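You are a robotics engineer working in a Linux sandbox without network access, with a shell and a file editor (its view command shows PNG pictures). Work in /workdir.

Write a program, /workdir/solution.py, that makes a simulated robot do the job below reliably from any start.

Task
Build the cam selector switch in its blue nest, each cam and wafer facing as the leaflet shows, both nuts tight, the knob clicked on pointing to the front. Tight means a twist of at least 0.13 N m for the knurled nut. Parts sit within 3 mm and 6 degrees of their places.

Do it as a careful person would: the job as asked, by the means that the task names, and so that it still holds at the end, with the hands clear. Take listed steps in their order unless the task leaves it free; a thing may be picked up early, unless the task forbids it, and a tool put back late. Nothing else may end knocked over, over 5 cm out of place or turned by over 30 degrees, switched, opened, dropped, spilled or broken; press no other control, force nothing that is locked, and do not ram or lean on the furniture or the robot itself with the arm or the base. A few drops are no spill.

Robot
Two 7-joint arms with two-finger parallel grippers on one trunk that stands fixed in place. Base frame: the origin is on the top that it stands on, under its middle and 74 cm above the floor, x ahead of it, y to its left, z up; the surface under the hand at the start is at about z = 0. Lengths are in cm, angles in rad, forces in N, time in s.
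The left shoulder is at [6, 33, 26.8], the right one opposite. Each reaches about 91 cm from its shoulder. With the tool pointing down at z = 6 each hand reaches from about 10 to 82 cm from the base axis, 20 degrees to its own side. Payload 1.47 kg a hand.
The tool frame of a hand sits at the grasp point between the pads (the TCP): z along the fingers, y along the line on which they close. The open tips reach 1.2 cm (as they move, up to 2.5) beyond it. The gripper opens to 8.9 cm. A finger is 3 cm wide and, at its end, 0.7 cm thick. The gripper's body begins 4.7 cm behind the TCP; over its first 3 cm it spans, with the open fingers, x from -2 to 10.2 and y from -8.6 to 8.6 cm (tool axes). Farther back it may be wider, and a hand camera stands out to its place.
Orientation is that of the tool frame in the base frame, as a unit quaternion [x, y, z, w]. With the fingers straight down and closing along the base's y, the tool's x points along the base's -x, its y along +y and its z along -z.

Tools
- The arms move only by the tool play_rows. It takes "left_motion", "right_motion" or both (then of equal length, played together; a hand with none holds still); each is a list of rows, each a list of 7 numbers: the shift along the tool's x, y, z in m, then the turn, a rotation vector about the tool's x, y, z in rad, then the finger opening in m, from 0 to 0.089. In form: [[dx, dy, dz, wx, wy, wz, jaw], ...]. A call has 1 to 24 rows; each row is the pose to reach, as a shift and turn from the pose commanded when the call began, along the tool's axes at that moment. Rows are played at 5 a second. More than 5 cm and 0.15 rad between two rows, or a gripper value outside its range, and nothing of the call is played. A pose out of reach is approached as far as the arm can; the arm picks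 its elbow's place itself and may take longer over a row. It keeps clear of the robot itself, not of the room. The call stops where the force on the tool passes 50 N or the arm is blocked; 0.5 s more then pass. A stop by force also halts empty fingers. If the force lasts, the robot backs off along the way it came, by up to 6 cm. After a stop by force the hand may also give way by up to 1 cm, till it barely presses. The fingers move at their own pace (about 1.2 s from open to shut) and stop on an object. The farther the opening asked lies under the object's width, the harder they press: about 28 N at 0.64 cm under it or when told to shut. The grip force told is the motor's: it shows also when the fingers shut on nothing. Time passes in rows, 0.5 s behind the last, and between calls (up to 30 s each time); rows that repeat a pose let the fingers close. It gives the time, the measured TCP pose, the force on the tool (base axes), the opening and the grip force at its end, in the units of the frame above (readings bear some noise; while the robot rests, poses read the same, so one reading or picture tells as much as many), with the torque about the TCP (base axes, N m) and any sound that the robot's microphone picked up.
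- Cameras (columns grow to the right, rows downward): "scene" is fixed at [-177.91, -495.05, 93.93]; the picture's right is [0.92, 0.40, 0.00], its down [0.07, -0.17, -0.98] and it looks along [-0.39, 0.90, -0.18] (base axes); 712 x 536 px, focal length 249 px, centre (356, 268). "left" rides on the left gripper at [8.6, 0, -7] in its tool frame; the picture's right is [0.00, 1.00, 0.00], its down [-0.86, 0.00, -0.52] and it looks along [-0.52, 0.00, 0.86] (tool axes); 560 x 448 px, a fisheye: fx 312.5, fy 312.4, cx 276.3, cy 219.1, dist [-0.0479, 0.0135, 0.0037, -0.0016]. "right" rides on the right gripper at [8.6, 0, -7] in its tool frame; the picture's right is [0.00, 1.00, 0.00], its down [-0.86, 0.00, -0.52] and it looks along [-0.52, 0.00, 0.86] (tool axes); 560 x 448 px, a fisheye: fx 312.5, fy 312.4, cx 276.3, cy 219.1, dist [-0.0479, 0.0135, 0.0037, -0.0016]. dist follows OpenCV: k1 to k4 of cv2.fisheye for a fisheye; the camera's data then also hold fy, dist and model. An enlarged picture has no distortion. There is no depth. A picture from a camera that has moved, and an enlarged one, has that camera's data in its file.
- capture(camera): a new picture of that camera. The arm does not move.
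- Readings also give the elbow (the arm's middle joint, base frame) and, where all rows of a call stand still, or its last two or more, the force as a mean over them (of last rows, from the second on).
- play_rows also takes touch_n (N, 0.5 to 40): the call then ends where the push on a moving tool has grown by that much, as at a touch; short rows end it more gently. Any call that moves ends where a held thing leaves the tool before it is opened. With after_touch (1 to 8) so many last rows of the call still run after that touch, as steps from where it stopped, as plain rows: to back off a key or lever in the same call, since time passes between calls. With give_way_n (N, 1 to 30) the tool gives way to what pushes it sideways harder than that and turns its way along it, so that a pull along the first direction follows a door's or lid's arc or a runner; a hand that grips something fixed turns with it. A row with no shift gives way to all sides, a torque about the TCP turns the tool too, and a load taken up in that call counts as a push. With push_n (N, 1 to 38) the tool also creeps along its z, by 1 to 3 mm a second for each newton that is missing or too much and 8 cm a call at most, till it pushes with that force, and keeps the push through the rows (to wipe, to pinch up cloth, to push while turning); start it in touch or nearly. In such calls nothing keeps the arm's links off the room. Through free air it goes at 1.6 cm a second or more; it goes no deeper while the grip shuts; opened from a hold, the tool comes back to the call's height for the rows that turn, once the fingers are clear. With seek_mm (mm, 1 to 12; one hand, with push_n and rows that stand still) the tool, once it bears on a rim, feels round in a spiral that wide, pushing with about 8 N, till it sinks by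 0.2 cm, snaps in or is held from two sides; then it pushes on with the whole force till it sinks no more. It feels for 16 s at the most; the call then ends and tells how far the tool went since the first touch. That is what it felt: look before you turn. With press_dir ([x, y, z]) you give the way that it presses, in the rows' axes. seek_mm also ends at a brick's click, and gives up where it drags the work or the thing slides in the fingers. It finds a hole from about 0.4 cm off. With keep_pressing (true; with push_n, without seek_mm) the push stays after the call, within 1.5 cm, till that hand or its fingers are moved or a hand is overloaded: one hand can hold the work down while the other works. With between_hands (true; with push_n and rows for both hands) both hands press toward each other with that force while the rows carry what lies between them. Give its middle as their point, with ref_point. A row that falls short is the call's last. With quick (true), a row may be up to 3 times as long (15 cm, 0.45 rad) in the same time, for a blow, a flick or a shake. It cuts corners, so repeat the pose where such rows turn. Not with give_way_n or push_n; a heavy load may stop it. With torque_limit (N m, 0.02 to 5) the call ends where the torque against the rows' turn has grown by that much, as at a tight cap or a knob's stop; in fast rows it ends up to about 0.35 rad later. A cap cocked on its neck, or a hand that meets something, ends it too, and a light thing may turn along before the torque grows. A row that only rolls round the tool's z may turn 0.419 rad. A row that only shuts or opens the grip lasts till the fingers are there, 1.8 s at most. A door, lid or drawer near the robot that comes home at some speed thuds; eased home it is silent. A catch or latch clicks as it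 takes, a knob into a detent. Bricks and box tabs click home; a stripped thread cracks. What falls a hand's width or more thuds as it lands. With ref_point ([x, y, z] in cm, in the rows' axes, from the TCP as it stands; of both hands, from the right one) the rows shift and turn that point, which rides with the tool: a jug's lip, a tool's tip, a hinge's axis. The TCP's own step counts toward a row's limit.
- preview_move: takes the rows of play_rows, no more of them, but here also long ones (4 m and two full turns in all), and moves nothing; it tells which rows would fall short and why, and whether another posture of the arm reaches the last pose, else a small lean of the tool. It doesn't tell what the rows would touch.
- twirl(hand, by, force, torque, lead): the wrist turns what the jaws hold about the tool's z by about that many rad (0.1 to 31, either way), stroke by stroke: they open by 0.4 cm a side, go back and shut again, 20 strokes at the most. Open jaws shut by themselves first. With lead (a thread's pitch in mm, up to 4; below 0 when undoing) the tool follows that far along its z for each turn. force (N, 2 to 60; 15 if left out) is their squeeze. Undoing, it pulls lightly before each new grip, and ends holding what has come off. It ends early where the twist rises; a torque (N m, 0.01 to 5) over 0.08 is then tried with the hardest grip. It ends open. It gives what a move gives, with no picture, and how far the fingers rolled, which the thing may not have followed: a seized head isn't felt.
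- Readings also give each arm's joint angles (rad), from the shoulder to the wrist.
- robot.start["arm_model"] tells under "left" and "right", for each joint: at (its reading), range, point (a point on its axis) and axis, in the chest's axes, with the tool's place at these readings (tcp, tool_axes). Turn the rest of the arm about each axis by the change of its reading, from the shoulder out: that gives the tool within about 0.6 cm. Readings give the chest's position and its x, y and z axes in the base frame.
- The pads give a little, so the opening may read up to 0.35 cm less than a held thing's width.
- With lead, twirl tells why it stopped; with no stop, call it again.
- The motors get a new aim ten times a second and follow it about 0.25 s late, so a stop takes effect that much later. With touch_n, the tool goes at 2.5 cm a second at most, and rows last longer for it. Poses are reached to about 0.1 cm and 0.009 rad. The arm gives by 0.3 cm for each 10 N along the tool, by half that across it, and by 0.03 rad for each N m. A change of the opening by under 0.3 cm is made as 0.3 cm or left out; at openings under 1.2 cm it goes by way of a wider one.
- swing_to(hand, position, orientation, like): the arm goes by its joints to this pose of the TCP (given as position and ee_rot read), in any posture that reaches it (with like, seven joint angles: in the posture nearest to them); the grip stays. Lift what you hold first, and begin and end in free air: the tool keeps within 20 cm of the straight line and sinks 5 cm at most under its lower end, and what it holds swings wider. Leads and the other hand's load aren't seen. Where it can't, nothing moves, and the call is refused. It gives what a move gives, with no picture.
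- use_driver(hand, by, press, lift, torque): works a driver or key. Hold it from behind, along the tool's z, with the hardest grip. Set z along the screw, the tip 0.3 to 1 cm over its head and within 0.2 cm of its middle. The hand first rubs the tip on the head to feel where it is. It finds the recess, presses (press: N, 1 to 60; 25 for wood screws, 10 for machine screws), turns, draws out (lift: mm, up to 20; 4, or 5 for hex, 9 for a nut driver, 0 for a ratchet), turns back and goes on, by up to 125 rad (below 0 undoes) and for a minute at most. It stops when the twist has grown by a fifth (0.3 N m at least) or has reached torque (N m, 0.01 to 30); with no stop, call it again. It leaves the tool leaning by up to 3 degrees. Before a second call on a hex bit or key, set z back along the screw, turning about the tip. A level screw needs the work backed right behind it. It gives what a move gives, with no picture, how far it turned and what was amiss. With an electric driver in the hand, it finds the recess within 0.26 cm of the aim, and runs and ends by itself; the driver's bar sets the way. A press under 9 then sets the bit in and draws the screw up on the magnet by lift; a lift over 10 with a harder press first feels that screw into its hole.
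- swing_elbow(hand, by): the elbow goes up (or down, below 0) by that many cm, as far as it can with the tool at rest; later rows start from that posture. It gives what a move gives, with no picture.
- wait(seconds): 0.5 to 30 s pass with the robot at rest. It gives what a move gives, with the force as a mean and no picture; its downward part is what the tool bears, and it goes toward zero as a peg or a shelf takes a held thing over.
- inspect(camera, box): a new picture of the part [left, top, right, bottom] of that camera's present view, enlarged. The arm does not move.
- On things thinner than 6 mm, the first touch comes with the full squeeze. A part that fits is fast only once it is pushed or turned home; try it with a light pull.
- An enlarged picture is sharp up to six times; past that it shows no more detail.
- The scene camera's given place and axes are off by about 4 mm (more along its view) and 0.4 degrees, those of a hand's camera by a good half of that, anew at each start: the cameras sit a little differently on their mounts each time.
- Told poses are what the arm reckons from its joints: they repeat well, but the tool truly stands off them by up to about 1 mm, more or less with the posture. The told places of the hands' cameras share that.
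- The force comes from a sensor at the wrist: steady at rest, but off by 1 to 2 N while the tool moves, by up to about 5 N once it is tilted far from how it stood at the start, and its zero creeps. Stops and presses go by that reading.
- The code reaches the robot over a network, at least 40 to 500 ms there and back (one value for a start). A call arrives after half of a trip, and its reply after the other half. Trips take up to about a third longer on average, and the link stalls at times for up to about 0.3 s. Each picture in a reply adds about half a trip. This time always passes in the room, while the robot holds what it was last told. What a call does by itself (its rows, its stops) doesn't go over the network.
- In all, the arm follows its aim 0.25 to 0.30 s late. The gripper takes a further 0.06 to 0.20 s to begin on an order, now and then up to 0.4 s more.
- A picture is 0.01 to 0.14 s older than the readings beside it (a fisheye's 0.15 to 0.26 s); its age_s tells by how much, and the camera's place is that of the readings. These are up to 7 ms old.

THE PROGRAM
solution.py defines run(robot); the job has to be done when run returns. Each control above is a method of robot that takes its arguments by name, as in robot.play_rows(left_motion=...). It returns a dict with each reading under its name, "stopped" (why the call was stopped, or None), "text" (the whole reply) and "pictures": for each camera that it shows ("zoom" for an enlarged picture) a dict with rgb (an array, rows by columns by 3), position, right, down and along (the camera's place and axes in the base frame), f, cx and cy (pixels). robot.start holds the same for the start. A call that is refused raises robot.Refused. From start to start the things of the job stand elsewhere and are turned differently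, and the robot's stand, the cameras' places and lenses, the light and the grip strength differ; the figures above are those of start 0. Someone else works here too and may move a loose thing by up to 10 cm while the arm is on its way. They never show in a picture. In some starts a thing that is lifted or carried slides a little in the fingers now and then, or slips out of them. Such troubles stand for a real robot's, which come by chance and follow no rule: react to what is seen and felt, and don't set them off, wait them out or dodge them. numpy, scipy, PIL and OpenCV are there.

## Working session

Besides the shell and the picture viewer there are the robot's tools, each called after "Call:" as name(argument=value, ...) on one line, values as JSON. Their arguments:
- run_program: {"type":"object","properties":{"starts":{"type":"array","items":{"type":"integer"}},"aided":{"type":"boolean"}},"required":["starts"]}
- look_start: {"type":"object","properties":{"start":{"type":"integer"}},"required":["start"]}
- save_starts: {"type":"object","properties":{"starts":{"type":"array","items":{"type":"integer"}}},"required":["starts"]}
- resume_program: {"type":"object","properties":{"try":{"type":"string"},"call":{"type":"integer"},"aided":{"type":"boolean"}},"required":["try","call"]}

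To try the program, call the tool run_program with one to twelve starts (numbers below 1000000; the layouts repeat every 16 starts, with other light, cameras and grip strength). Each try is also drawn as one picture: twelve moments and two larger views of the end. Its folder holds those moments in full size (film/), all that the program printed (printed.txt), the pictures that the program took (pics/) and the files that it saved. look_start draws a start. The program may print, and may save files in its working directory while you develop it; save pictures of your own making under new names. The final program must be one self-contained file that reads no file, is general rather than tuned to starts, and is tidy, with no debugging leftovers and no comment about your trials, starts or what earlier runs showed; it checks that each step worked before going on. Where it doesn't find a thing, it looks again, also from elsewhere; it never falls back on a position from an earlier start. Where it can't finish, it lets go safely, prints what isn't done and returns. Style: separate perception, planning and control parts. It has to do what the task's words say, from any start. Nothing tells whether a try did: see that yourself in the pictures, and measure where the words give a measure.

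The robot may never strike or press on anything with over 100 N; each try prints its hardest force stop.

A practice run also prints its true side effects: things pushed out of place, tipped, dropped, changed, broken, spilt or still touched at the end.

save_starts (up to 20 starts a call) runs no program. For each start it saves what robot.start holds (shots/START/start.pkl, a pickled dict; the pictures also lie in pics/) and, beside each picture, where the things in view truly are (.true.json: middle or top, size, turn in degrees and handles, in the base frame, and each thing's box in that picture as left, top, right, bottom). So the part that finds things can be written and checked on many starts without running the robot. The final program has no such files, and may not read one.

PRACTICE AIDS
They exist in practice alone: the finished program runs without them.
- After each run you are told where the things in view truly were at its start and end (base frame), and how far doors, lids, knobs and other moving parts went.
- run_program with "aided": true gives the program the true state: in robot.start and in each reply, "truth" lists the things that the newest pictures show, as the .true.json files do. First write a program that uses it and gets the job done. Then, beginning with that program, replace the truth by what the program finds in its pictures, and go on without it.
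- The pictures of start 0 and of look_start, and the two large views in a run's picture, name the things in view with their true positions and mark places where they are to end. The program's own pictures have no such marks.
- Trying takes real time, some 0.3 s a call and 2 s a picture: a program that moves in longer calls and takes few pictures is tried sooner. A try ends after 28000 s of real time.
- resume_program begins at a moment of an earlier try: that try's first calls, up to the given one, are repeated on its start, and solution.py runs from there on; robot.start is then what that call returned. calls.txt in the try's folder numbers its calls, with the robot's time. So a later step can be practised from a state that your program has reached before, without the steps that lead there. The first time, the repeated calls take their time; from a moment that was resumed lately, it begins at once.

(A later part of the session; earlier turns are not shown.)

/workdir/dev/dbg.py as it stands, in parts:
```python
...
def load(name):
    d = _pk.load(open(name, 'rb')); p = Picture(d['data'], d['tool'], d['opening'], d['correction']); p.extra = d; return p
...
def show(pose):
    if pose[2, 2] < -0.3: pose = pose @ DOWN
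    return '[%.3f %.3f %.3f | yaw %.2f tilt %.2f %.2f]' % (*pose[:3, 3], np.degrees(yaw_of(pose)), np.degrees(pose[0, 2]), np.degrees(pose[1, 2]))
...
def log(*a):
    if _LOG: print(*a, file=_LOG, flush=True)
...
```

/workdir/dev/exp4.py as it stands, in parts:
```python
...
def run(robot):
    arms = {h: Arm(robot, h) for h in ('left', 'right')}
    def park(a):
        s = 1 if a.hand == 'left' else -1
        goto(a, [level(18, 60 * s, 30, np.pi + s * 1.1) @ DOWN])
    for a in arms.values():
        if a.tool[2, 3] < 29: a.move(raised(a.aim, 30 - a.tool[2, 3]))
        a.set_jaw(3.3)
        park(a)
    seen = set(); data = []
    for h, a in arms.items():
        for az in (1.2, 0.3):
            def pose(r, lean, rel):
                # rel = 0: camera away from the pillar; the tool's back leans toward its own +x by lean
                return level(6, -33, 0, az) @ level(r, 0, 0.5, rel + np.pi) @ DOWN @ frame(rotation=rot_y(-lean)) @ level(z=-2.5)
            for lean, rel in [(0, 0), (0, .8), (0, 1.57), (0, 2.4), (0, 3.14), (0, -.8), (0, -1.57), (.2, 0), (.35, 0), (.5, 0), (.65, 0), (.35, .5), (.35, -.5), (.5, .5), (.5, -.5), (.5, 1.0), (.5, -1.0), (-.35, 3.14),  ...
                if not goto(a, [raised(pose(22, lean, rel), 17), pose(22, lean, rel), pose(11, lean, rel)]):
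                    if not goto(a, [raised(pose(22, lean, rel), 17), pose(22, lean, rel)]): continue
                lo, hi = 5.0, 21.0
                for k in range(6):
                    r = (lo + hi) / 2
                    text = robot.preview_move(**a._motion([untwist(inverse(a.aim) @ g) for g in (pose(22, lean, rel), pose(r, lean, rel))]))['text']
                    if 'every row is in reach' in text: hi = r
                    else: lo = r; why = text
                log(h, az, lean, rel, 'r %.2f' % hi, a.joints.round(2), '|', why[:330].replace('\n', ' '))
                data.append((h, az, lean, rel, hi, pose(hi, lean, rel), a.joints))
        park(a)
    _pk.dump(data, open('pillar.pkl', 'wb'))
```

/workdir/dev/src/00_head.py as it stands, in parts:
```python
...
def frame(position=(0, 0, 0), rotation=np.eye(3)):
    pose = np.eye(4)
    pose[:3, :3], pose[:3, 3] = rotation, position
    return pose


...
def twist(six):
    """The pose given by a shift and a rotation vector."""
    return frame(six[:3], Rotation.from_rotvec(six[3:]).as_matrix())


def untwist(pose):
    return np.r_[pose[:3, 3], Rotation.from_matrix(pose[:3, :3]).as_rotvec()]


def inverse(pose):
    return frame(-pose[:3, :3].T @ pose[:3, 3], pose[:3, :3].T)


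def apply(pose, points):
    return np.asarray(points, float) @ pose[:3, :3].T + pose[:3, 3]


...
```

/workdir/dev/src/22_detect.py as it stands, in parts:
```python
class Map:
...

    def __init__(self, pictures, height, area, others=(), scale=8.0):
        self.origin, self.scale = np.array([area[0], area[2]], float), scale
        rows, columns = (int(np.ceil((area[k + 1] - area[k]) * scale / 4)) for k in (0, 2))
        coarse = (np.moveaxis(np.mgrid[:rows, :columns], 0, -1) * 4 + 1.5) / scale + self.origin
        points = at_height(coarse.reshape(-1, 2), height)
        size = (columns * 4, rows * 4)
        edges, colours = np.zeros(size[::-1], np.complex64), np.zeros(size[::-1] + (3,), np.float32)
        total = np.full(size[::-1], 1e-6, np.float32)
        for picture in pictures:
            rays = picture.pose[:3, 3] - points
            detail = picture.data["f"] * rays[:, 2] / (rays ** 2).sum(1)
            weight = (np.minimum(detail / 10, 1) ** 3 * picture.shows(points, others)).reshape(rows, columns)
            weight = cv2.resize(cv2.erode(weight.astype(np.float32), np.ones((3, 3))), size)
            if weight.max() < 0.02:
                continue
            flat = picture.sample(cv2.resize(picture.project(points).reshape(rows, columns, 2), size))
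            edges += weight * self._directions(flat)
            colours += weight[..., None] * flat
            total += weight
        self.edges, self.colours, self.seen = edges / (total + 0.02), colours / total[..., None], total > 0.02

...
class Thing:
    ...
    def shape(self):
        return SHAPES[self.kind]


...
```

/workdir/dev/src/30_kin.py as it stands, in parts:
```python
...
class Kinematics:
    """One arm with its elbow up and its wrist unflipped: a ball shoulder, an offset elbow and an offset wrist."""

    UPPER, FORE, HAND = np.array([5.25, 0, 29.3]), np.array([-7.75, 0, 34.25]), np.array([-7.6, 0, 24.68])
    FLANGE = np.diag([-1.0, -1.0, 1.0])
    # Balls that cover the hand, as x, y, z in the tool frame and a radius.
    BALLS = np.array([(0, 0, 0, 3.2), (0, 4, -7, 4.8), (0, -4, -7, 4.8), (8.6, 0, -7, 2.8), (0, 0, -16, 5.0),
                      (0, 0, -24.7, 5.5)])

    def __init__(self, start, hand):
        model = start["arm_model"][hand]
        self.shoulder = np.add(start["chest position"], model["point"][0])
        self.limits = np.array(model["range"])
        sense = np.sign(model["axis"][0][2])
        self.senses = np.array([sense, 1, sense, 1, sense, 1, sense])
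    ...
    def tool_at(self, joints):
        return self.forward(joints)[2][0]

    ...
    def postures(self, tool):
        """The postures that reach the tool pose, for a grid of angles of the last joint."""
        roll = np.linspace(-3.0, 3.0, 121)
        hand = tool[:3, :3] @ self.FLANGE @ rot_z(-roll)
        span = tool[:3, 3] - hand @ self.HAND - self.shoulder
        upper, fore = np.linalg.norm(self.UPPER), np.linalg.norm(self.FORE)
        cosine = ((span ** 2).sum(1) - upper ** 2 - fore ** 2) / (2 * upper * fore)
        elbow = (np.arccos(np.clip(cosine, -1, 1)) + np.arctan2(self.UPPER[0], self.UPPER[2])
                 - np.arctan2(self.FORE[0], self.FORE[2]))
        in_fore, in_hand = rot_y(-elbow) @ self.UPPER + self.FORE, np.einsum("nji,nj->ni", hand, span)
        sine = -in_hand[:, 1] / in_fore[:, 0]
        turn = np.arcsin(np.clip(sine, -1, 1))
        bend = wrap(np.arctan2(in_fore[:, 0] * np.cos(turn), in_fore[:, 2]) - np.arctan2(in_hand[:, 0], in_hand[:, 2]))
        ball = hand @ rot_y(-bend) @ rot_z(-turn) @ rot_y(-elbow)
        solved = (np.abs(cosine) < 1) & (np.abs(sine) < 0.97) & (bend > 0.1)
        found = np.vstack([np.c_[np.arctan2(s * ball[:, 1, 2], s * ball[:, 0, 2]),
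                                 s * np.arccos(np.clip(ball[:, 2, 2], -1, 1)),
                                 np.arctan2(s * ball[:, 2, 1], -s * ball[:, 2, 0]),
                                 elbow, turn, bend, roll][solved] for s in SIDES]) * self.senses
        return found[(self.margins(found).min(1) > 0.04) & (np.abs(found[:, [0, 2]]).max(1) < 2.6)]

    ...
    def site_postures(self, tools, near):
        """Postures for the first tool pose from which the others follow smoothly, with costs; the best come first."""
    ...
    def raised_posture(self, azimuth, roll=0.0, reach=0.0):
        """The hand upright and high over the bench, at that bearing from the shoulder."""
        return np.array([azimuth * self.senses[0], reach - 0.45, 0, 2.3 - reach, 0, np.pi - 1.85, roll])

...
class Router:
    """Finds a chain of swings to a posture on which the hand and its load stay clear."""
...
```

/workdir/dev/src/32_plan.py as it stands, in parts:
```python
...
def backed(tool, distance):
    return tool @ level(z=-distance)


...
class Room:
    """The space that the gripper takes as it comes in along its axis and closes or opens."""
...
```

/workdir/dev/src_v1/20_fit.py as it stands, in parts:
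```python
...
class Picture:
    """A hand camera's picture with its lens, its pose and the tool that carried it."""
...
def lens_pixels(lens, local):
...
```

```bash
cd /workdir; cat runs/015_start0/log.txt | cut -c1-260 | tail -n 62; cat runs/019_start0/printed.txt | cut -c1-250 | head -50
```

```text
right_joint angles: [0.728, -0.202, 0.237, 2.569, -0.185, 0.686, -1.885]
right_elbow: [4.49, -32.72, 56.48]
right joints allow a turn about the tool's z of: [5.76, -1.222]
chest position: [0.01, 0.01, 26.79]
chest axes: [[1.0, 0.0, 0.0002], [0.0, 1.0, 0.0], [-0.0002, 0.0, 1.0]]
     r t 966.0 [30.100 -2.900 13.330 | yaw -9.11 tilt -10.77 1.32] miss [-0.083  0.018  0.259] F [-7.1 -9.3 23.1] gap 3.52  
  knob left 0.03 clock: 966.0
left_position: [12.13, 77.94, 29.99]
left_ee_rot: [0.765, 0.644, -0.001, 0.0]
left_force: [0.0, -0.2, 0.0]
left_mean force: [0.03, -0.15, 0.03]
left_moment: [0.05, 0.03, 0.0]
left_finger_gap: 8.84
left_grasp_force: 0.2
left_joint angles: [-0.88, -0.099, -0.529, 1.929, -0.054, 1.302, 0.007]
left_elbow: [5.0, 35.88, 56.4]
right_position: [30.1, -2.9, 13.33]
right_ee_rot: [0.079, 0.992, -0.004, 0.095]
right_force: [-7.1, -9.3, 23.1]
right_mean force: [-7.26, -9.39, 23.05]
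right_moment: [-0.27, 0.2, -0.08]
right_finger_gap: 3.52
right_grasp_force: 28.4
right_joint angles: [0.724, -0.197, 0.239, 2.573, -0.194, 0.681, -1.876]
right_elbow: [4.62, -32.49, 56.5]
right joints allow a turn about the tool's z of: [5.76, -1.222]
chest position: [-0.0, 0.01, 26.79]
chest axes: [[1.0, 0.0, 0.0003], [0.0, 1.0, 0.0], [-0.0003, 0.0, 1.0]]
heard: snap
     r t 969.2 [30.360 -2.910 12.420 | yaw -8.98 tilt -10.56 1.06] miss [-0.172  0.039  1.201] F [-10.7 -14.9  34.9] gap 3.52  
  knob left -0.88 clock: 969.2
left_position: [12.12, 77.94, 29.99]
left_ee_rot: [0.765, 0.644, -0.001, 0.0]
left_force: [0.0, -0.4, 0.1]
left_mean force: [0.01, -0.21, 0.02]
left_moment: [0.08, 0.03, 0.0]
left_finger_gap: 8.84
left_grasp_force: 0.1
left_joint angles: [-0.88, -0.099, -0.529, 1.929, -0.054, 1.302, 0.007]
left_elbow: [5.0, 35.88, 56.4]
right_position: [30.36, -2.91, 12.42]
right_ee_rot: [0.078, 0.993, -0.002, 0.093]
right_force: [-10.7, -14.9, 34.9]
right_mean force: [-9.9, -13.67, 31.9]
right_moment: [-0.26, 0.35, -0.03]
right_finger_gap: 3.52
right_grasp_force: 27.8
right_joint angles: [0.717, -0.171, 0.237, 2.58, -0.204, 0.648, -1.873]
right_elbow: [5.19, -32.0, 56.52]
right joints allow a turn about the tool's z of: [5.76, -1.222]
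chest position: [-0.0, 0.01, 26.79]
chest axes: [[1.0, 0.0, 0.0004], [0.0, 1.0, 0.0], [-0.0004, 0.0, 1.0]]
     r t 971.6 [30.340 -2.950 12.450 | yaw -8.98 tilt -10.57 0.94] miss [ 0.008 -0.042 -0.032] F [ 0.8 -1.1 -0.3] gap 3.96  
     r t 972.8 [30.470 -2.980 14.810 | yaw -8.98 tilt -10.57 0.94] miss [ 0.18  -0.069  1.604] F [ 0.9 -0.8 -1. ] gap 3.96  
     r t 974.8 [30.470 -2.980 14.800 | yaw -8.98 tilt -10.57 0.94] miss [ 0.002 -0.     0.01 ] F [ 1.  -0.6 -1. ] gap 8.87  
  seated share 0.96 [-0.02   0.07   0.179  0.003 -0.004  0.027]
     snap s044_seat
     r t 976.0 [29.420 -2.920 20.060 | yaw -8.98 tilt -10.44 1.05] miss [ 0.059 -0.038 -0.073] F [ 1.5 -0.9 -1. ] gap 8.87  
     swing [-0.135 -0.812  0.516  2.276  0.366  1.606  0.25 ] off 0.02
     r t 979.4 [28.100 -15.030 34.060 | yaw 180.00 tilt 0.00 0.00] miss [ 0.1   0.03 -0.06] F [ 1.6 -0.4 -0.9] gap 8.87  
     swing [-0.927 -0.097 -0.488  1.928 -0.047  1.299  0.   ] off 0.05
     r t 981.3 [11.800 -78.080 29.920 | yaw 99.66 tilt -0.24 -0.10] miss [0.045 0.211 0.08 ] F [ 1.2 -1.2 -0.5] gap 8.87  
start t 530.0 [30.570 0.250 12.130 | yaw 90.00 tilt 0.08 -1.86] j7 -0.62 F [-0.2, 0.1, 0.6] M [-0.04, 0.01, -0.01] gap 1.96 28.5  []
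sense -1.0 [-3.05433, 3.05433]
open t 531.3 [30.570 0.250 12.130 | yaw 90.00 tilt 0.08 -1.86] j7 -0.62 F [0.1, 0.5, 0.3] M [-0.05, 0.04, -0.01] gap 2.4 0.1  []
straight t 532.3 [30.590 0.380 12.150 | yaw 90.00 tilt -0.24 -0.08] j7 -0.64 F [0.6, 0.6, 0.1] M [-0.06, 0.11, -0.01] gap 2.4 0.1  []
stopped in row 12 (left hand): the torque grew by the amount asked; the commanded pose is now the measured one
[{'name': 'knurled nut', 'centre': [30.6, 0.3, 9.3], 'size': [2.0, 2.0, 1.1], 'yaw': -113.0, 'tilt': 0, 'foot_top_z': [8.7, 9.8]}, {'name': 'knurled nut', 'centre': [44.2, -19.5, 0.6], 'size': [2.0, 2.0, 1.1], 'yaw': -96.0, 'tilt': 0, 'foot_top_z': [
[('oven t', []), ('select', []), ('knurle', []), ('knurle', [])]
zero -0.02 [('oven t', []), ('select', []), ('knurle', []), ('knurle', [])]
  more 0.05 [('oven t', []), ('select', []), ('knurle', []), ('knurle', [])]
  more 0.09 [('oven t', []), ('select', []), ('knurle', []), ('knurle', [])]
  more 0.11 [('oven t', []), ('select', []), ('knurle', []), ('knurle', [])]
  more 0.15 [('oven t', []), ('select', []), ('knurle', []), ('knurle', [])]
  more 0.16 [('oven t', []), ('select', []), ('knurle', []), ('knurle', [])]
  more 0.19 [('oven t', []), ('select', []), ('knurle', []), ('knurle', [])]
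  more 0.18 [('oven t', []), ('select', []), ('knurle', []), ('knurle', [])]
  more 0.15 [('oven t', []), ('select', []), ('knurle', []), ('knurle', [])]
  more 0.06 [('oven t', []), ('select', []), ('knurle', []), ('knurle', [])]
  more 0.12 [('oven t', []), ('select', []), ('knurle', []), ('knurle', [])]
  more 0.11 [('oven t', []), ('select', []), ('knurle', []), ('knurle', [])]
  more 0.11 [('oven t', []), ('select', []), ('knurle', [])]
zero -0.02 [('oven t', []), ('select', []), ('knurle', []), ('knurle', [])]
  more 0.11 [('oven t', []), ('select', []), ('knurle', []), ('knurle', [])]
  more 0.1 [('oven t', []), ('select', []), ('knurle', []), ('knurle', [])]
  more 0.15 [('oven t', []), ('select', []), ('knurle', []), ('knurle', [])]
  more 0.14 [('oven t', []), ('select', []), ('knurle', []), ('knurle', [])]
  more 0.12 [('oven t', []), ('select', []), ('knurle', []), ('knurle', [])]
  more 0.14 [('oven t', []), ('select', []), ('knurle', []), ('knurle', [])]
  more 0.17 [('oven t', []), ('select', []), ('knurle', []), ('knurle', [])]
[('oven t', []), ('select', []), ('knurle', []), ('knurle', [])]
up t 637.5 [30.550 0.360 15.610 | yaw 174.04 tilt -0.23 0.01] j7 0.77 F [0.0, 0.0, -0.1] M [0.04, 0.03, -0.01] gap 2.4 0.2  []
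```

```bash
cd /workdir; cat runs/015_start0/log.txt | cut -c1-220 | sed -n 94,200p
```

```text
     l t 122.0 [14.670 -2.570 10.110 | yaw 148.68 tilt 0.06 0.22] miss [-0.041 -0.026  0.018] F [0.1 0.3 0.4] gap 0.59  
     l t 123.2 [14.670 -2.620 11.600 | yaw 148.68 tilt 0.06 0.22] miss [-0.015  0.017  0.028] F [ 0.2 -0.1 -1.6] gap 0.59  
     l t 124.5 [14.680 -2.570 19.950 | yaw 148.79 tilt 0.06 0.22] miss [-0.032 -0.031  0.05 ] F [ 0.2  0.2 -1.5] gap 0.59  
     swing [ 0.47  -0.092  0.49   2.215  0.056  1.01  -0.65 ] off 0.03
     l t 126.8 [30.560 -2.950 19.960 | yaw 89.84 tilt 0.24 0.08] miss [-0.011 -0.049  0.04 ] F [-0.2  0.5 -1.4] gap 0.59  
     l t 128.5 [30.430 -2.920 13.910 | yaw 89.84 tilt 0.16 -0.00] miss [-0.04   0.081  0.04 ] F [ 0.2  0.2 -1.2] gap 0.59  
  held share 0.96 change [-0.049 -0.04  -0.047 -0.003  0.003 -0.003] dev [0.007 0.014 0.019 0.002 0.001 0.002]
  anchor [30.497 -2.991 0.042 | yaw -90.13 tilt 0.02 0.09] share 0.89 dev [0.012 0.009 0.025 0.003 0.004 0.002]
     snap s002_over
  lift 0.0
     l t 129.7 [30.460 -2.980 13.100 | yaw 89.84 tilt 0.00 0.49] miss [ 0.033  0.053 -0.061] F [ 0.5 -0.2 -1. ] gap 0.59  
     l t 132.5 [30.480 -2.940 11.900 | yaw 89.84 tilt 0.08 0.57] miss [-0.01   0.033  0.039] F [ 0.1  0.4 -0.9] gap 0.59  
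     l t 133.6 [30.480 -2.920 11.300 | yaw 89.84 tilt 0.08 0.57] miss [-0.031  0.033  0.039] F [-0.1  0.6 -1.4] gap 0.59  
  left -0.04 side [-0.033  0.031 -0.   ]
     l t 135.0 [30.510 -2.960 11.280 | yaw 89.84 tilt 0.08 0.57] miss [0.009 0.003 0.059] F [0.2 0.5 0.5] gap 1.6  
     l t 136.0 [30.450 -2.890 15.320 | yaw 89.84 tilt 0.08 0.57] miss [-0.06   0.063  0.019] F [0.5 0.3 0.3] gap 1.6  
     l t 138.2 [30.460 -2.900 15.310 | yaw 89.84 tilt 0.08 0.57] miss [-0.05   0.053  0.029] F [0.5 0.2 0.3] gap 8.87  
  seated share 0.95 [-0.042  0.021 -0.081  0.001  0.004 -0.   ]
     snap s003_seat
PICK red cam right [31.606 -17.868 -0.005 | yaw 25.44 tilt 0.00 0.00] hold [0.000 0.000 2.894 | yaw 150.00 tilt 0.00 0.00] cost 5.5
     l t 145.4 [30.480 -2.850 19.960 | yaw 89.84 tilt 0.08 0.57] miss [-0.074  0.039  0.04 ] F [0.4 0.5 0.3] gap 8.87  
     swing [-0.136 -0.812  0.517  2.276  0.367  1.606  0.25 ] off 0.01
     l t 147.4 [27.950 15.020 33.990 | yaw 180.00 tilt -0.23 0.11] miss [-0.05 -0.02  0.01] F [0.3 0.6 0.6] gap 8.87  
     swing [-0.931 -0.098 -0.484  1.929 -0.047  1.299 -0.   ] off 0.05
     l t 150.1 [12.200 78.020 29.980 | yaw -99.90 tilt 0.00 0.00] miss [0.054 0.194 0.02 ] F [0.3 0.4 0.1] gap 8.87  
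     swing [ 0.507 -0.581  0.024  2.647  0.015  1.075  0.6  ] off 0.01
     r t 153.3 [31.660 -17.900 19.970 | yaw 175.41 tilt 0.13 0.34] miss [0.056 0.027 0.03 ] F [ 0.  -0.2 -0.2] gap 8.87  
     r t 155.4 [31.640 -17.900 6.400 | yaw 175.41 tilt -0.22 0.12] miss [ 0.036  0.029 -0.011] F [ 0.2 -0.4 -0.3] gap 3.28  
  lying [31.615 -17.835 0.015 | yaw 26.14 tilt 0.00 0.00] share 1.00
     snap s004_pick
     r t 156.5 [31.660 -17.890 5.440 | yaw 175.87 tilt -0.22 0.12] miss [ 0.048  0.052 -0.031] F [ 0.2 -0.1 -0.6] gap 3.28  
     r t 158.9 [31.680 -17.890 2.900 | yaw 175.87 tilt -0.22 0.12] miss [0.068 0.051 0.009] F [ 0.2 -0.2 -0.1] gap 3.28  
     r t 160.6 [31.680 -17.900 2.920 | yaw 175.87 tilt -0.22 0.12] miss [ 0.069  0.061 -0.011] F [ 0.2 -0.4  0.1] gap 2.28  
     r t 162.0 [31.640 -17.920 4.390 | yaw 175.87 tilt -0.22 0.12] miss [0.03  0.083 0.019] F [-0.1 -0.3 -0.5] gap 2.28  
     r t 164.6 [31.600 -17.850 19.890 | yaw 175.87 tilt -0.22 0.12] miss [-0.014  0.016  0.11 ] F [ 0.4 -0.4 -0.2] gap 2.28  
     swing [ 0.569 -0.254  0.301  2.378  0.093  1.007 -1.8  ] off 0.04
     r t 168.1 [30.440 -2.920 19.950 | yaw -30.38 tilt 0.13 -0.39] miss [ 0.013 -0.016  0.05 ] F [ 0.2 -0.5 -0.2] gap 2.28  
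     r t 169.6 [30.470 -2.880 15.710 | yaw -30.49 tilt 0.13 -0.39] miss [0.007 0.034 0.056] F [ 0.3 -0.2 -0.2] gap 2.28  
  held share 0.99 change [-0.04   0.004 -0.026  0.002  0.007 -0.002] dev [0.024 0.014 0.029 0.007 0.007 0.008]
  anchor [30.527 -3.043 1.225 | yaw -90.04 tilt 0.03 -0.07] share 0.98 dev [0.01  0.006 0.017 0.001 0.001 0.001]
     snap s005_over
  lift 0.0
     r t 170.7 [30.460 -3.000 14.840 | yaw -30.02 tilt 0.52 -0.26] miss [0.007 0.027 0.017] F [ 0.5 -0.5 -0.2] gap 2.28  
     r t 173.8 [30.490 -3.000 13.700 | yaw -30.02 tilt 0.52 -0.26] miss [-0.02   0.041  0.057] F [ 0.3 -0.2 -0.3] gap 2.28  
     r t 179.0 [30.480 -2.990 7.000 | yaw -30.02 tilt 0.52 -0.26] miss [-0.012  0.039 -0.003] F [ 0.4 -0.3  1.3] gap 2.28  
  left 0.00 side [0.03  0.028 0.   ]
     r t 180.4 [30.460 -3.020 6.980 | yaw -30.02 tilt 0.52 -0.26] miss [-0.01   0.003  0.017] F [ 0.3 -0.2  0.1] gap 2.75  
     r t 181.6 [30.440 -3.020 14.840 | yaw -30.02 tilt 0.49 -0.37] miss [ 0.006 -0.007  0.06 ] F [ 0.1 -0.6 -0.5] gap 2.75  
     r t 183.6 [30.440 -3.000 14.890 | yaw -30.02 tilt 0.49 -0.37] miss [0.017 0.01  0.01 ] F [ 0.3 -0.3 -0.4] gap 8.87  
  seated share 1.00 [-0.015 -0.029  0.003  0.001  0.002 -0.003]
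     snap s006_seat
PICK wafer left [42.112 20.769 -0.164 | yaw -60.70 tilt 0.00 0.00] hold [0.000 0.000 2.683 | yaw 180.00 tilt 0.00 0.00] cost 6.8
     r t 186.0 [30.480 -3.140 19.930 | yaw -30.02 tilt 0.46 -0.48] miss [-0.028 -0.084  0.07 ] F [ 0.3 -0.2 -0.4] gap 8.87  
     swing [-0.135 -0.812  0.516  2.276  0.366  1.606  0.25 ] off 0.01
     r t 189.3 [28.010 -15.010 33.950 | yaw 180.00 tilt -0.34 0.11] miss [0.01 0.01 0.05] F [-0.3  0.1 -0.1] gap 8.87  
     swing [-0.927 -0.097 -0.488  1.928 -0.047  1.299  0.   ] off 0.05
     r t 192.1 [12.150 -78.010 30.000 | yaw 99.98 tilt 0.07 0.09] miss [ 0.035 -0.146  0.   ] F [ 0.1 -0.3 -0.2] gap 8.87  
     swing [ 0.255 -0.264  0.068  2.399  0.021  1.007 -0.75 ] off 0.01
     l t 194.2 [42.230 20.700 19.940 | yaw 118.92 tilt -0.17 -0.30] miss [ 0.118 -0.069  0.06 ] F [0.1 0.2 0.2] gap 8.87  
     l t 197.1 [42.180 20.720 6.010 | yaw 119.07 tilt -0.16 -0.04] miss [ 0.076 -0.035  0.009] F [0.4 0.3 0.3] gap 5.88  
  lying [42.028 20.788 -0.071 | yaw -60.61 tilt 0.00 0.00] share 0.97
     snap s007_pick
     l t 198.2 [42.100 20.790 5.170 | yaw 119.07 tilt -0.16 -0.04] miss [ 0.034 -0.064 -0.058] F [0.1 0.4 0.2] gap 5.88  
     l t 200.6 [42.100 20.810 2.600 | yaw 119.07 tilt -0.12 -0.20] miss [ 0.016 -0.074  0.012] F [0.3 0.6 0.4] gap 5.88  
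     l t 202.9 [42.100 20.810 2.620 | yaw 119.49 tilt -0.16 -0.04] miss [ 0.016 -0.074 -0.008] F [0.6 0.6 0.5] gap 4.88  
     l t 204.4 [42.050 20.820 4.210 | yaw 119.49 tilt -0.16 -0.04] miss [-0.017 -0.035 -0.098] F [0.1 0.2 0.2] gap 4.88  
     l t 206.2 [42.050 20.770 20.040 | yaw 119.49 tilt -0.06 -0.10] miss [ 0.027 -0.011 -0.04 ] F [-0.1  0.5 -0.2] gap 4.88  
     swing [ 0.311 -0.1    0.648  2.213  0.069  1.008 -0.65 ] off 0.01
     l t 208.4 [30.650 -2.910 19.980 | yaw 90.16 tilt -0.16 -0.16] miss [-0.156 -0.12   0.02 ] F [0.1 0.5 0.3] gap 4.88  
     l t 210.7 [30.590 -3.070 15.670 | yaw 90.16 tilt -0.16 -0.16] miss [ 0.004 -0.06  -0.054] F [0.2 0.4 0.1] gap 4.88  
  held share 0.99 change [ 0.035 -0.     0.077  0.001 -0.002 -0.002] dev [0.003 0.009 0.01  0.002 0.003 0.001]
  anchor [30.514 -3.005 1.218 | yaw -90.01 tilt -0.01 -0.13] share 0.96 dev [0.008 0.022 0.034 0.004 0.001 0.002]
     snap s008_over
  lift 0.2
     l t 212.3 [30.510 -3.000 12.800 | yaw 90.16 tilt -0.16 -0.32] miss [-0.016  0.005  0.032] F [0.1 0.6 0.4] gap 4.88  
     l t 215.2 [30.560 -3.010 11.750 | yaw 90.16 tilt -0.16 -0.16] miss [-0.004 -0.044 -0.018] F [0.  0.4 0.3] gap 4.88  
     l t 219.2 [30.560 -3.010 6.920 | yaw 90.16 tilt -0.16 -0.16] miss [ 0.007 -0.044 -0.048] F [0.4 0.2 0.2] gap 4.88  
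  left 0.25 side [ 0.044 -0.006 -0.   ]
     l t 220.8 [30.560 -3.010 6.900 | yaw 90.16 tilt -0.16 -0.16] miss [ 0.007 -0.044 -0.028] F [0.4 0.4 0.4] gap 5.41  
     l t 222.0 [30.490 -2.970 14.930 | yaw 90.16 tilt -0.32 -0.16] miss [-0.034  0.026 -0.03 ] F [0.  0.2 0.3] gap 5.41  
     l t 223.8 [30.510 -2.980 14.910 | yaw 90.16 tilt -0.16 -0.16] miss [-0.023  0.006 -0.01 ] F [0.1 0.1 0.2] gap 8.87  
  seated share 0.99 [ 0.01   0.045  0.051 -0.001 -0.006  0.002]
     snap s009_seat
PICK yellow cam right [34.772 -32.261 0.083 | yaw -46.69 tilt 0.00 0.00] hold [0.000 0.000 2.895 | yaw 157.50 tilt 0.00 0.00] cost 3.5
     l t 225.4 [30.480 -2.990 20.120 | yaw 90.16 tilt -0.24 -0.08] miss [-0.031  0.026 -0.12 ] F [0.  0.1 0.3] gap 8.87  
     swing [-0.136 -0.812  0.517  2.276  0.367  1.606  0.25 ] off 0.0
     l t 227.3 [28.000 15.020 34.030 | yaw 180.00 tilt -0.23 0.00] miss [ 0.   -0.02 -0.03] F [0.1 0.1 0.4] gap 8.87  
     swing [-0.931 -0.098 -0.484  1.929 -0.047  1.299 -0.   ] off 0.04
     l t 230.0 [12.200 78.020 29.990 | yaw -99.82 tilt 0.15 -0.18] miss [0.054 0.194 0.01 ] F [0.1 0.2 0.2] gap 8.87  
     swing [ 0.057 -0.621 -0.029  2.673 -0.019  1.089  1.25 ] off 0.02
     r t 233.0 [34.780 -32.270 20.030 | yaw 110.62 tilt -0.19 0.13] miss [ 0.011 -0.004 -0.03 ] F [ 0.7 -0.6 -0.4] gap 8.87  
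     r t 235.1 [34.770 -32.270 6.480 | yaw 110.62 tilt -0.07 -0.09] miss [ 0.008  0.005 -0.003] F [ 0.6 -0.6 -0.2] gap 3.28  
  lying [34.743 -32.321 -0.009 | yaw -46.26 tilt 0.00 0.00] share 1.00
     snap s010_pick
     r t 236.4 [34.770 -32.310 5.420 | yaw 111.10 tilt -0.06 -0.09] miss [-0.    -0.029 -0.035] F [ 0.4 -0.5 -0.6] gap 3.28  
     r t 238.8 [34.760 -32.340 2.890 | yaw 111.10 tilt -0.06 -0.09] miss [ 0.024 -0.009 -0.005] F [ 0.6 -0.7 -0.1] gap 3.28  
     r t 240.6 [34.750 -32.340 2.870 | yaw 111.10 tilt -0.06 -0.09] miss [0.021 0.001 0.015] F [ 0.7 -0.5 -0.1] gap 2.28  
     r t 241.8 [34.720 -32.340 4.360 | yaw 111.10 tilt -0.06 -0.09] miss [0.01  0.029 0.025] F [ 0.5 -0.6 -0.6] gap 2.28  
     r t 243.7 [34.700 -32.340 19.980 | yaw 111.10 tilt -0.06 -0.09] miss [0.003 0.047 0.02 ] F [ 0.7 -0.4 -0.6] gap 2.28  
     swing [ 0.631 -0.25   0.241  2.379  0.073  1.007 -0.35 ] off 0.01
     r t 246.3 [30.450 -2.940 20.010 | yaw -112.68 tilt 0.16 -0.45] miss [ 0.028 -0.089 -0.01 ] F [ 0.7 -0.4 -0.5] gap 2.28  
     r t 247.8 [30.540 -2.980 15.750 | yaw -112.84 tilt 0.19 -0.29] miss [0.026 0.009 0.047] F [ 0.8 -0.6 -0.8] gap 2.28  
  held share 0.94 change [-0.012  0.007 -0.015  0.003  0.005 -0.001] dev [0.012 0.025 0.029 0.008 0.008 0.007]
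  anchor [30.576 -3.035 1.237 | yaw -89.91 tilt -0.05 -0.07] share 0.93 dev [0.014 0.025 0.062 0.004 0.002 0.002]
     snap s011_over
  lift 0.0
     r t 248.9 [30.510 -3.040 14.810 | yaw -112.33 tilt 0.16 -0.44] miss [-0.028 -0.055  0.022] F [ 0.4 -0.7 -0.5] gap 2.28  
```

```bash
cd /workdir/dev/src; cat > 40_arm.py <<'EOF'
# ======================================================================================
# Control
# ======================================================================================


class Trouble(Exception):
    """A step did not work."""


class Slip(Trouble):
    """A part left the fingers."""


class Arm:
    """Moves one arm and takes its camera's pictures."""

    def __init__(self, robot, hand):
        self.robot, self.hand, self.side = robot, hand, 1 if hand == "left" else -1
        self.kinematics = Kinematics(robot.start, hand)
        self.lens = robot.start["pictures"][hand]
        self.correction = np.eye(4)        # the camera's true pose in its told one
        self.parked = self.heard_snap = False
        self.load = self.grasp = None      # the thing in the fingers, and how it was taken
        self.hold = None                   # the tool's pose in that thing's frame, as last measured
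        self._read(robot.start)
        self.aim, self.jaw = self.tool, min(self.opening, WIDEST)

    def _read(self, reply):
        def own(name):
            return reply[f"{self.hand}_{name}"]

        self.tool = frame(own("position"), Rotation.from_quat(own("ee_rot")).as_matrix())
        self.joints, self.opening = np.array(own("joint angles")), own("finger_gap")
        self.force, self.moment = np.array(own("force")), np.array(own("moment"))
        self.stopped = reply.get("stopped")
        sounds = [line for line in reply.get("text", "").splitlines() if line.startswith("heard")]
        self.heard_snap |= any("snap" in line or "click" in line for line in sounds)
        self.reply, self.sounds = reply, sounds  # DBG

    def _arrive(self, reply, goal):
        """Keeps the commanded pose as the reference for the next rows, unless the tool ended somewhere else."""
        self._read(reply)
        miss, give = untwist(inverse(goal) @ self.tool), 0.035 * np.linalg.norm(self.force)
        arrived = not self.stopped and np.linalg.norm(miss[:3]) < 0.6 + give and np.linalg.norm(miss[3:]) < 0.05
        log('    ', self.hand[0], 't %.1f' % self.reply['clock'], show(self.tool), 'miss', miss[:3], 'F', self.force, 'Mz', self.moment[2], 'gap', self.opening, self.stopped or ('' if arrived else 'NOT ARRIVED ' + self.reply['text'][:200].replace('\n', ' | ')), *self.sounds)  # DBG
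        self.aim = goal if arrived else self.tool
        return arrived

    def _motion(self, rows):
        return {f"{self.hand}_motion": [[*map(float, np.r_[row[:3] / 100, row[3:]]), self.jaw / 100] for row in rows]}

    def _play(self, rows, **options):
        return self._arrive(self.robot.play_rows(**self._motion(rows), **options), self.aim @ twist(rows[-1]))

    # ---- straight moves

    def move(self, goal, step=3.0, rest=0, **options):
        """Goes in a straight line, so many cm a row, and rests so many rows; tells whether it got there."""
        while True:
            six = untwist(inverse(self.aim) @ goal)
            count = max(1, int(np.ceil(max(np.linalg.norm(six[:3]) / step, np.linalg.norm(six[3:]) / 0.12))))
            rows = [six * (k + 1) / count for k in range(count)]
            if count + rest <= 24:
                return self._play(rows + [six] * rest, **options)
            if not self._play(rows[:min(24, count - 1)], **options):
                return False

    def rise(self, height=TRANSIT):
        """Draws the hand back along its axis to that height."""
        if self.aim[2, 3] < height - 0.5:
            self.move(backed(self.aim, (height - self.aim[2, 3]) / max(-self.aim[2, 2], 0.5)))

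    def roll(self, angle, sink=0.0, **options):
        """Turns about the tool's axis while going so far along it."""
        count = max(1, int(np.ceil(abs(angle) / 0.4)))
        self._play([np.array([0, 0, sink, 0, 0, angle]) * (k + 1) / count for k in range(count)], **options)

    def roll_to(self, angle):
        """Turns till the last joint stands at that angle, counted about the tool's axis."""
        self.roll(angle - self.joints[6] * self.kinematics.senses[6])

    def set_jaw(self, opening):
        self.jaw = float(np.clip(opening, 0, WIDEST))
        self.move(self.aim, rest=1)

    def can_move(self, goals):
        """Whether straight moves through the goals stay in reach and clear of the robot itself."""
        rows = [untwist(inverse(self.aim) @ goal) for goal in goals]
        text = self.robot.preview_move(**self._motion(rows))["text"]
        if "every row is in reach" not in text: log('     preview', text[:300])  # DBG
        return "every row is in reach" in text

    # ---- swings

    def _swing(self, posture, goal):
        try:
            reply = self.robot.swing_to(hand=self.hand, position=goal[:3, 3].tolist(), like=posture.tolist(),
                                        orientation=Rotation.from_matrix(goal[:3, :3]).as_quat().tolist())
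        except self.robot.Refused:
            import sys; log('     swing refused', show(goal), self.joints, posture, str(sys.exc_info()[1])[:300])  # DBG
            return False
        log('     swing', posture, 'off', np.abs(posture - reply[self.hand + '_joint angles']).max().round(2))  # DBG
        return self._arrive(reply, goal)

    def swing_to(self, posture, goal, things):
        """Goes by clear swings to the tool pose, in that posture; tells whether it got there."""
        outline = Room(0, self.opening).corners
        if self.load:
            outline = np.r_[outline, apply(inverse(self.hold), self.load.shape.corners)]
        router = Router(self.kinematics, outline, things)
        self.parked, self.stopped = False, None
        for _ in range(10):
            start = self.joints
            route = router.route(start, posture)
            if route is None or self.stopped:
                log('     no route', start, posture, self.stopped)  # DBG
                break
            last = len(route) == 1
            if not self._swing(route[0], goal if last else self.kinematics.tool_at(route[0])):
                router.refused.append((start, route[0]))
            elif last:
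                return True
        return False

    def travel(self, goals, things):
        """Swings to the first pose, in a posture from which straight moves lead on through the others."""
        for _, posture in self.kinematics.site_postures(goals, self.joints):
            if self.swing_to(posture, goals[0], things) and (len(goals) == 1 or self.can_move(goals[1:])):
                return True
            if self.stopped:
                break
        return False

    def park(self, things):
        """Takes the arm out to its side."""
        if not self.parked:
            self.rise()
            posture = self.kinematics.raised_posture(1.4 * self.side, reach=0.5)
            self.parked = self.swing_to(posture, self.kinematics.tool_at(posture), things)

    # ---- pictures

    def picture_from(self, data):
        return Picture(data, self.tool, self.opening, self.correction)

    def look(self):
        return self.picture_from(self.robot.capture(camera=self.hand)["pictures"][self.hand])

    def zoom(self, points, border):
        """An enlarged picture of the square round these points."""
        local = apply(inverse(self.tool @ CAMERA_MOUNT @ self.correction), points)
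        pixels = lens_pixels(self.lens, local)
        size = np.array(self.lens["rgb"].shape[1::-1])
        half = np.ptp(pixels, axis=0).max() / 2 + border * self.lens["f"] / np.linalg.norm(local.mean(0))
        half = np.clip(half, 45, size.min() / 2 - 1)
        middle = np.clip((pixels.min(0) + pixels.max(0)) / 2, half, size - 1 - half)
        corners = [int(round(v)) for v in (*(middle - half), *(middle + half))]
        return self.picture_from(self.robot.inspect(camera=self.hand, box=corners)["pictures"]["zoom"])


EOF
python3 - <<'EOF'
import re
p='/workdir/dev/src/30_kin.py'; s=open(p).read()
s=s.replace("(0, 0, 0, 3.2)","(0, 0, 0, 2.2)").replace("(bend > 0.1)","(bend > -0.2)")
open(p,'w').write(s)
EOF
cd /workdir; cat /tmp/u.py; python3 -c "
import pickle; s=pickle.load(open('shots/0/start.pkl','rb')); print(s.keys()); print(s['arm_model']['left']['range'])"
```

```text
__name__='x'; exec(open('/tmp/t.py').read())
def detail(k,q):
    elbows, wrists, tools = k.forward(q)
    hand = np.einsum("nij,kj->nki", tools[:, :3, :3], k.BALLS[:, :3]) + tools[:, None, :3, 3]
    balls = np.concatenate([hand, np.stack([wrists, (2 * wrists + elbows) / 3], 1)], 1)[:, :, None]
    across = np.linalg.norm(balls[..., :2] - k.body[:, :2], axis=-1)
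    beyond = balls[..., 2] - np.clip(balls[..., 2], k.body[:, 2], k.body[:, 3])
    d=(np.hypot(across, beyond) - k.body[:, 4] - np.r_[k.BALLS[:, 3], 5.5, 5.5][:, None])[0]
    return [(tuple(int(v) for v in np.unravel_index(i,d.shape)),round(float(d.flat[i]),1)) for i in np.argsort(d.ravel())[:3]]
sc=scene(6); P=Planner(sc,arms); part=sc.named('red cam')[0]; others=sc.besides(part); k=arms[0].kinematics
rows=[]
for g in GRASPS['cam']:
    pick=part.pose@g.hold; q=k.postures(pick)
    if not len(q): continue
    st=k.strain(q); i=st.argmin()
    rows.append((st[i],g.lean,round(np.degrees(yaw_of(g.hold@DOWN))),round(g.cost,1),round(Room(g.width,g.opening).nearest(pick,others)[0],2),q[i].round(2),detail(k,q[i]),P.site_cost(arms[0],[at_transit(pick),pick],arms[0].joints)[0]))
for r in sorted(rows,key=lambda r:r[0])[:8]: print(r)
# start 15
sc=scene(15); P=Planner(sc,arms); b=sc.named('base')[0]; sc.loose.remove(b); b.pose=sc.named('nest')[0].pose@STEPS[0].seat; sc.built.append(b)
part=sc.named('red cam')[0]; T=b.pose@STEPS[1].seat
for g in GRASPS['cam'][:60:4]:
    pick=part.pose@g.hold; place=T@g.hold
    print(g.lean,round(np.degrees(yaw_of(g.hold@DOWN))),round(g.cost,1),'%.1f'%P.site_cost(arms[0],[at_transit(pick),pick],arms[0].joints)[0],release_height(Room(g.width,g.release),place,sc.besides(part)),'%.1f'%P.site_cost(arms[0],[raised(place,13),place],arms[0].joints)[0])
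dict_keys(['stopped', 'text', 'clock', 'left_position', 'left_ee_rot', 'left_force', 'left_moment', 'left_finger_gap', 'left_grasp_force', 'left_joint angles', 'left_elbow', 'right_position', 'right_ee_rot', 'right_force', 'right_moment', 'right_finger_gap', 'right_grasp_force', 'right_joint angles', 'right_elbow', 'chest position', 'chest axes', 'pictures', 'arm_model'])
[[-3.05433, 3.05433], [-2.02458, 2.05949], [-3.05433, 3.05433], [-0.05236, 3.15905], [-3.05433, 3.05433], [-1.65806, 3.10669], [-3.05433, 3.05433]]
```

```bash
cd /workdir; grep -l "left the tool" runs/*/log.txt; grep -h -B8 -A16 "left the tool" runs/01[45]*/log.txt | cut -c1-250 | head -80
```

```text
runs/015_start9/log.txt
     l t 114.3 [11.410 -8.290 19.980 | yaw 171.74 tilt -0.22 0.13] miss [0.044 0.024 0.02 ] F [ 0.3 -0.5 -0.3] gap 8.9  
     l t 116.0 [11.340 -8.290 13.520 | yaw 171.74 tilt 0.10 -0.24] miss [-0.025  0.034 -0.012] F [-0.3 -0.2  0.1] gap 1.95  
  lying [11.379 -8.232 0.028 | yaw 171.39 tilt 0.00 0.00] share 0.94
     snap s001_pick
     l t 117.0 [11.350 -8.270 12.650 | yaw 171.28 tilt -0.01 -0.11] miss [-0.023  0.042 -0.055] F [-0.2  0.  -0.2] gap 1.95  
     l t 119.4 [11.410 -8.200 10.050 | yaw 171.17 tilt -0.02 -0.23] miss [ 0.026 -0.037  0.045] F [-0.2 -0.2 -0.3] gap 1.95  
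     l t 121.2 [11.400 -8.220 10.160 | yaw 171.17 tilt -0.02 -0.23] miss [ 0.019 -0.015 -0.065] F [-0.1 -0.1  0.2] gap 0.61  
     l t 122.4 [11.360 -8.250 11.630 | yaw 171.17 tilt -0.02 -0.23] miss [-0.016  0.02  -0.035] F [-0.4 -0.6 -1.8] gap 0.61  
     l t 123.6 [11.360 -8.180 20.030 | yaw 171.17 tilt -0.01 -0.11] miss [-0.027 -0.049 -0.03 ] F [ 0.3 -0.7  0.1] gap 0.0 stopped in row 3 (left hand): the held thing left the tool; the commanded pose is now the measured one 
     l t 126.0 [11.390 -8.190 20.040 | yaw 171.17 tilt -0.02 -0.23] miss [ 0.031  0.005 -0.01 ] F [ 0.1 -0.4 -0.1] gap 8.9  
     swing [ 0.877 -0.218  0.526  2.206  0.121  1.128  0.9  ] off 0.01
     l t 127.2 [11.380 -8.150 24.010 | yaw 154.71 tilt -0.09 0.14] miss [ 0.005 -0.036 -0.01 ] F [-0.3 -0.3 -0.1] gap 8.9  
     l t 128.0 [11.380 -8.150 23.970 | yaw 154.82 tilt -0.11 0.02] miss [ 0.005 -0.036  0.03 ] F [-0.3 -0.6 -0.2] gap 8.9  
     swing [ 0.877 -0.218  0.526  2.206  0.121  1.128 -1.1  ] off 0.02
     l t 131.1 [11.370 -8.170 24.010 | yaw 40.13 tilt 0.11 0.04] miss [-0.014  0.001 -0.01 ] F [-0.3 -0.4 -0.3] gap 8.9  
     l t 131.9 [11.370 -8.170 24.020 | yaw 40.24 tilt 0.11 0.04] miss [-0.014  0.001 -0.02 ] F [-0.3 -0.5 -0.4] gap 8.9  
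   candidate base 0.82 0.97 [11.122 -9.186 -0.002 | yaw 172.43 tilt 0.00 0.00]
   candidate red cam 0.71 0.96 [12.718 -19.507 0.005 | yaw -67.17 tilt 0.00 0.00]
   candidate blue cam 0.84 0.98 [21.718 -22.164 -0.035 | yaw -138.90 tilt 0.00 0.00]
TROUBLE the base slipped out of the fingers
PICK base left [11.122 -9.186 -0.002 | yaw 172.43 tilt 0.00 0.00] hold [0.000 0.000 10.067 | yaw 0.00 tilt 0.00 0.00] cost 1.8
     swing [ 0.88  -0.137  0.552  2.252  0.085  1.008  1.25 ] off 0.03
     l t 136.5 [11.150 -9.200 20.020 | yaw 172.32 tilt 0.23 -0.02] miss [ 0.029  0.01  -0.02 ] F [ 0.2 -0.3 -0.4] gap 8.9  
     l t 138.1 [11.140 -9.130 13.520 | yaw 172.32 tilt 0.11 -0.01] miss [ 0.01  -0.058  0.046] F [-0.3 -0.4 -0.3] gap 1.95  
  lying [11.097 -9.192 -0.006 | yaw 172.52 tilt 0.00 0.00] share 0.95
```

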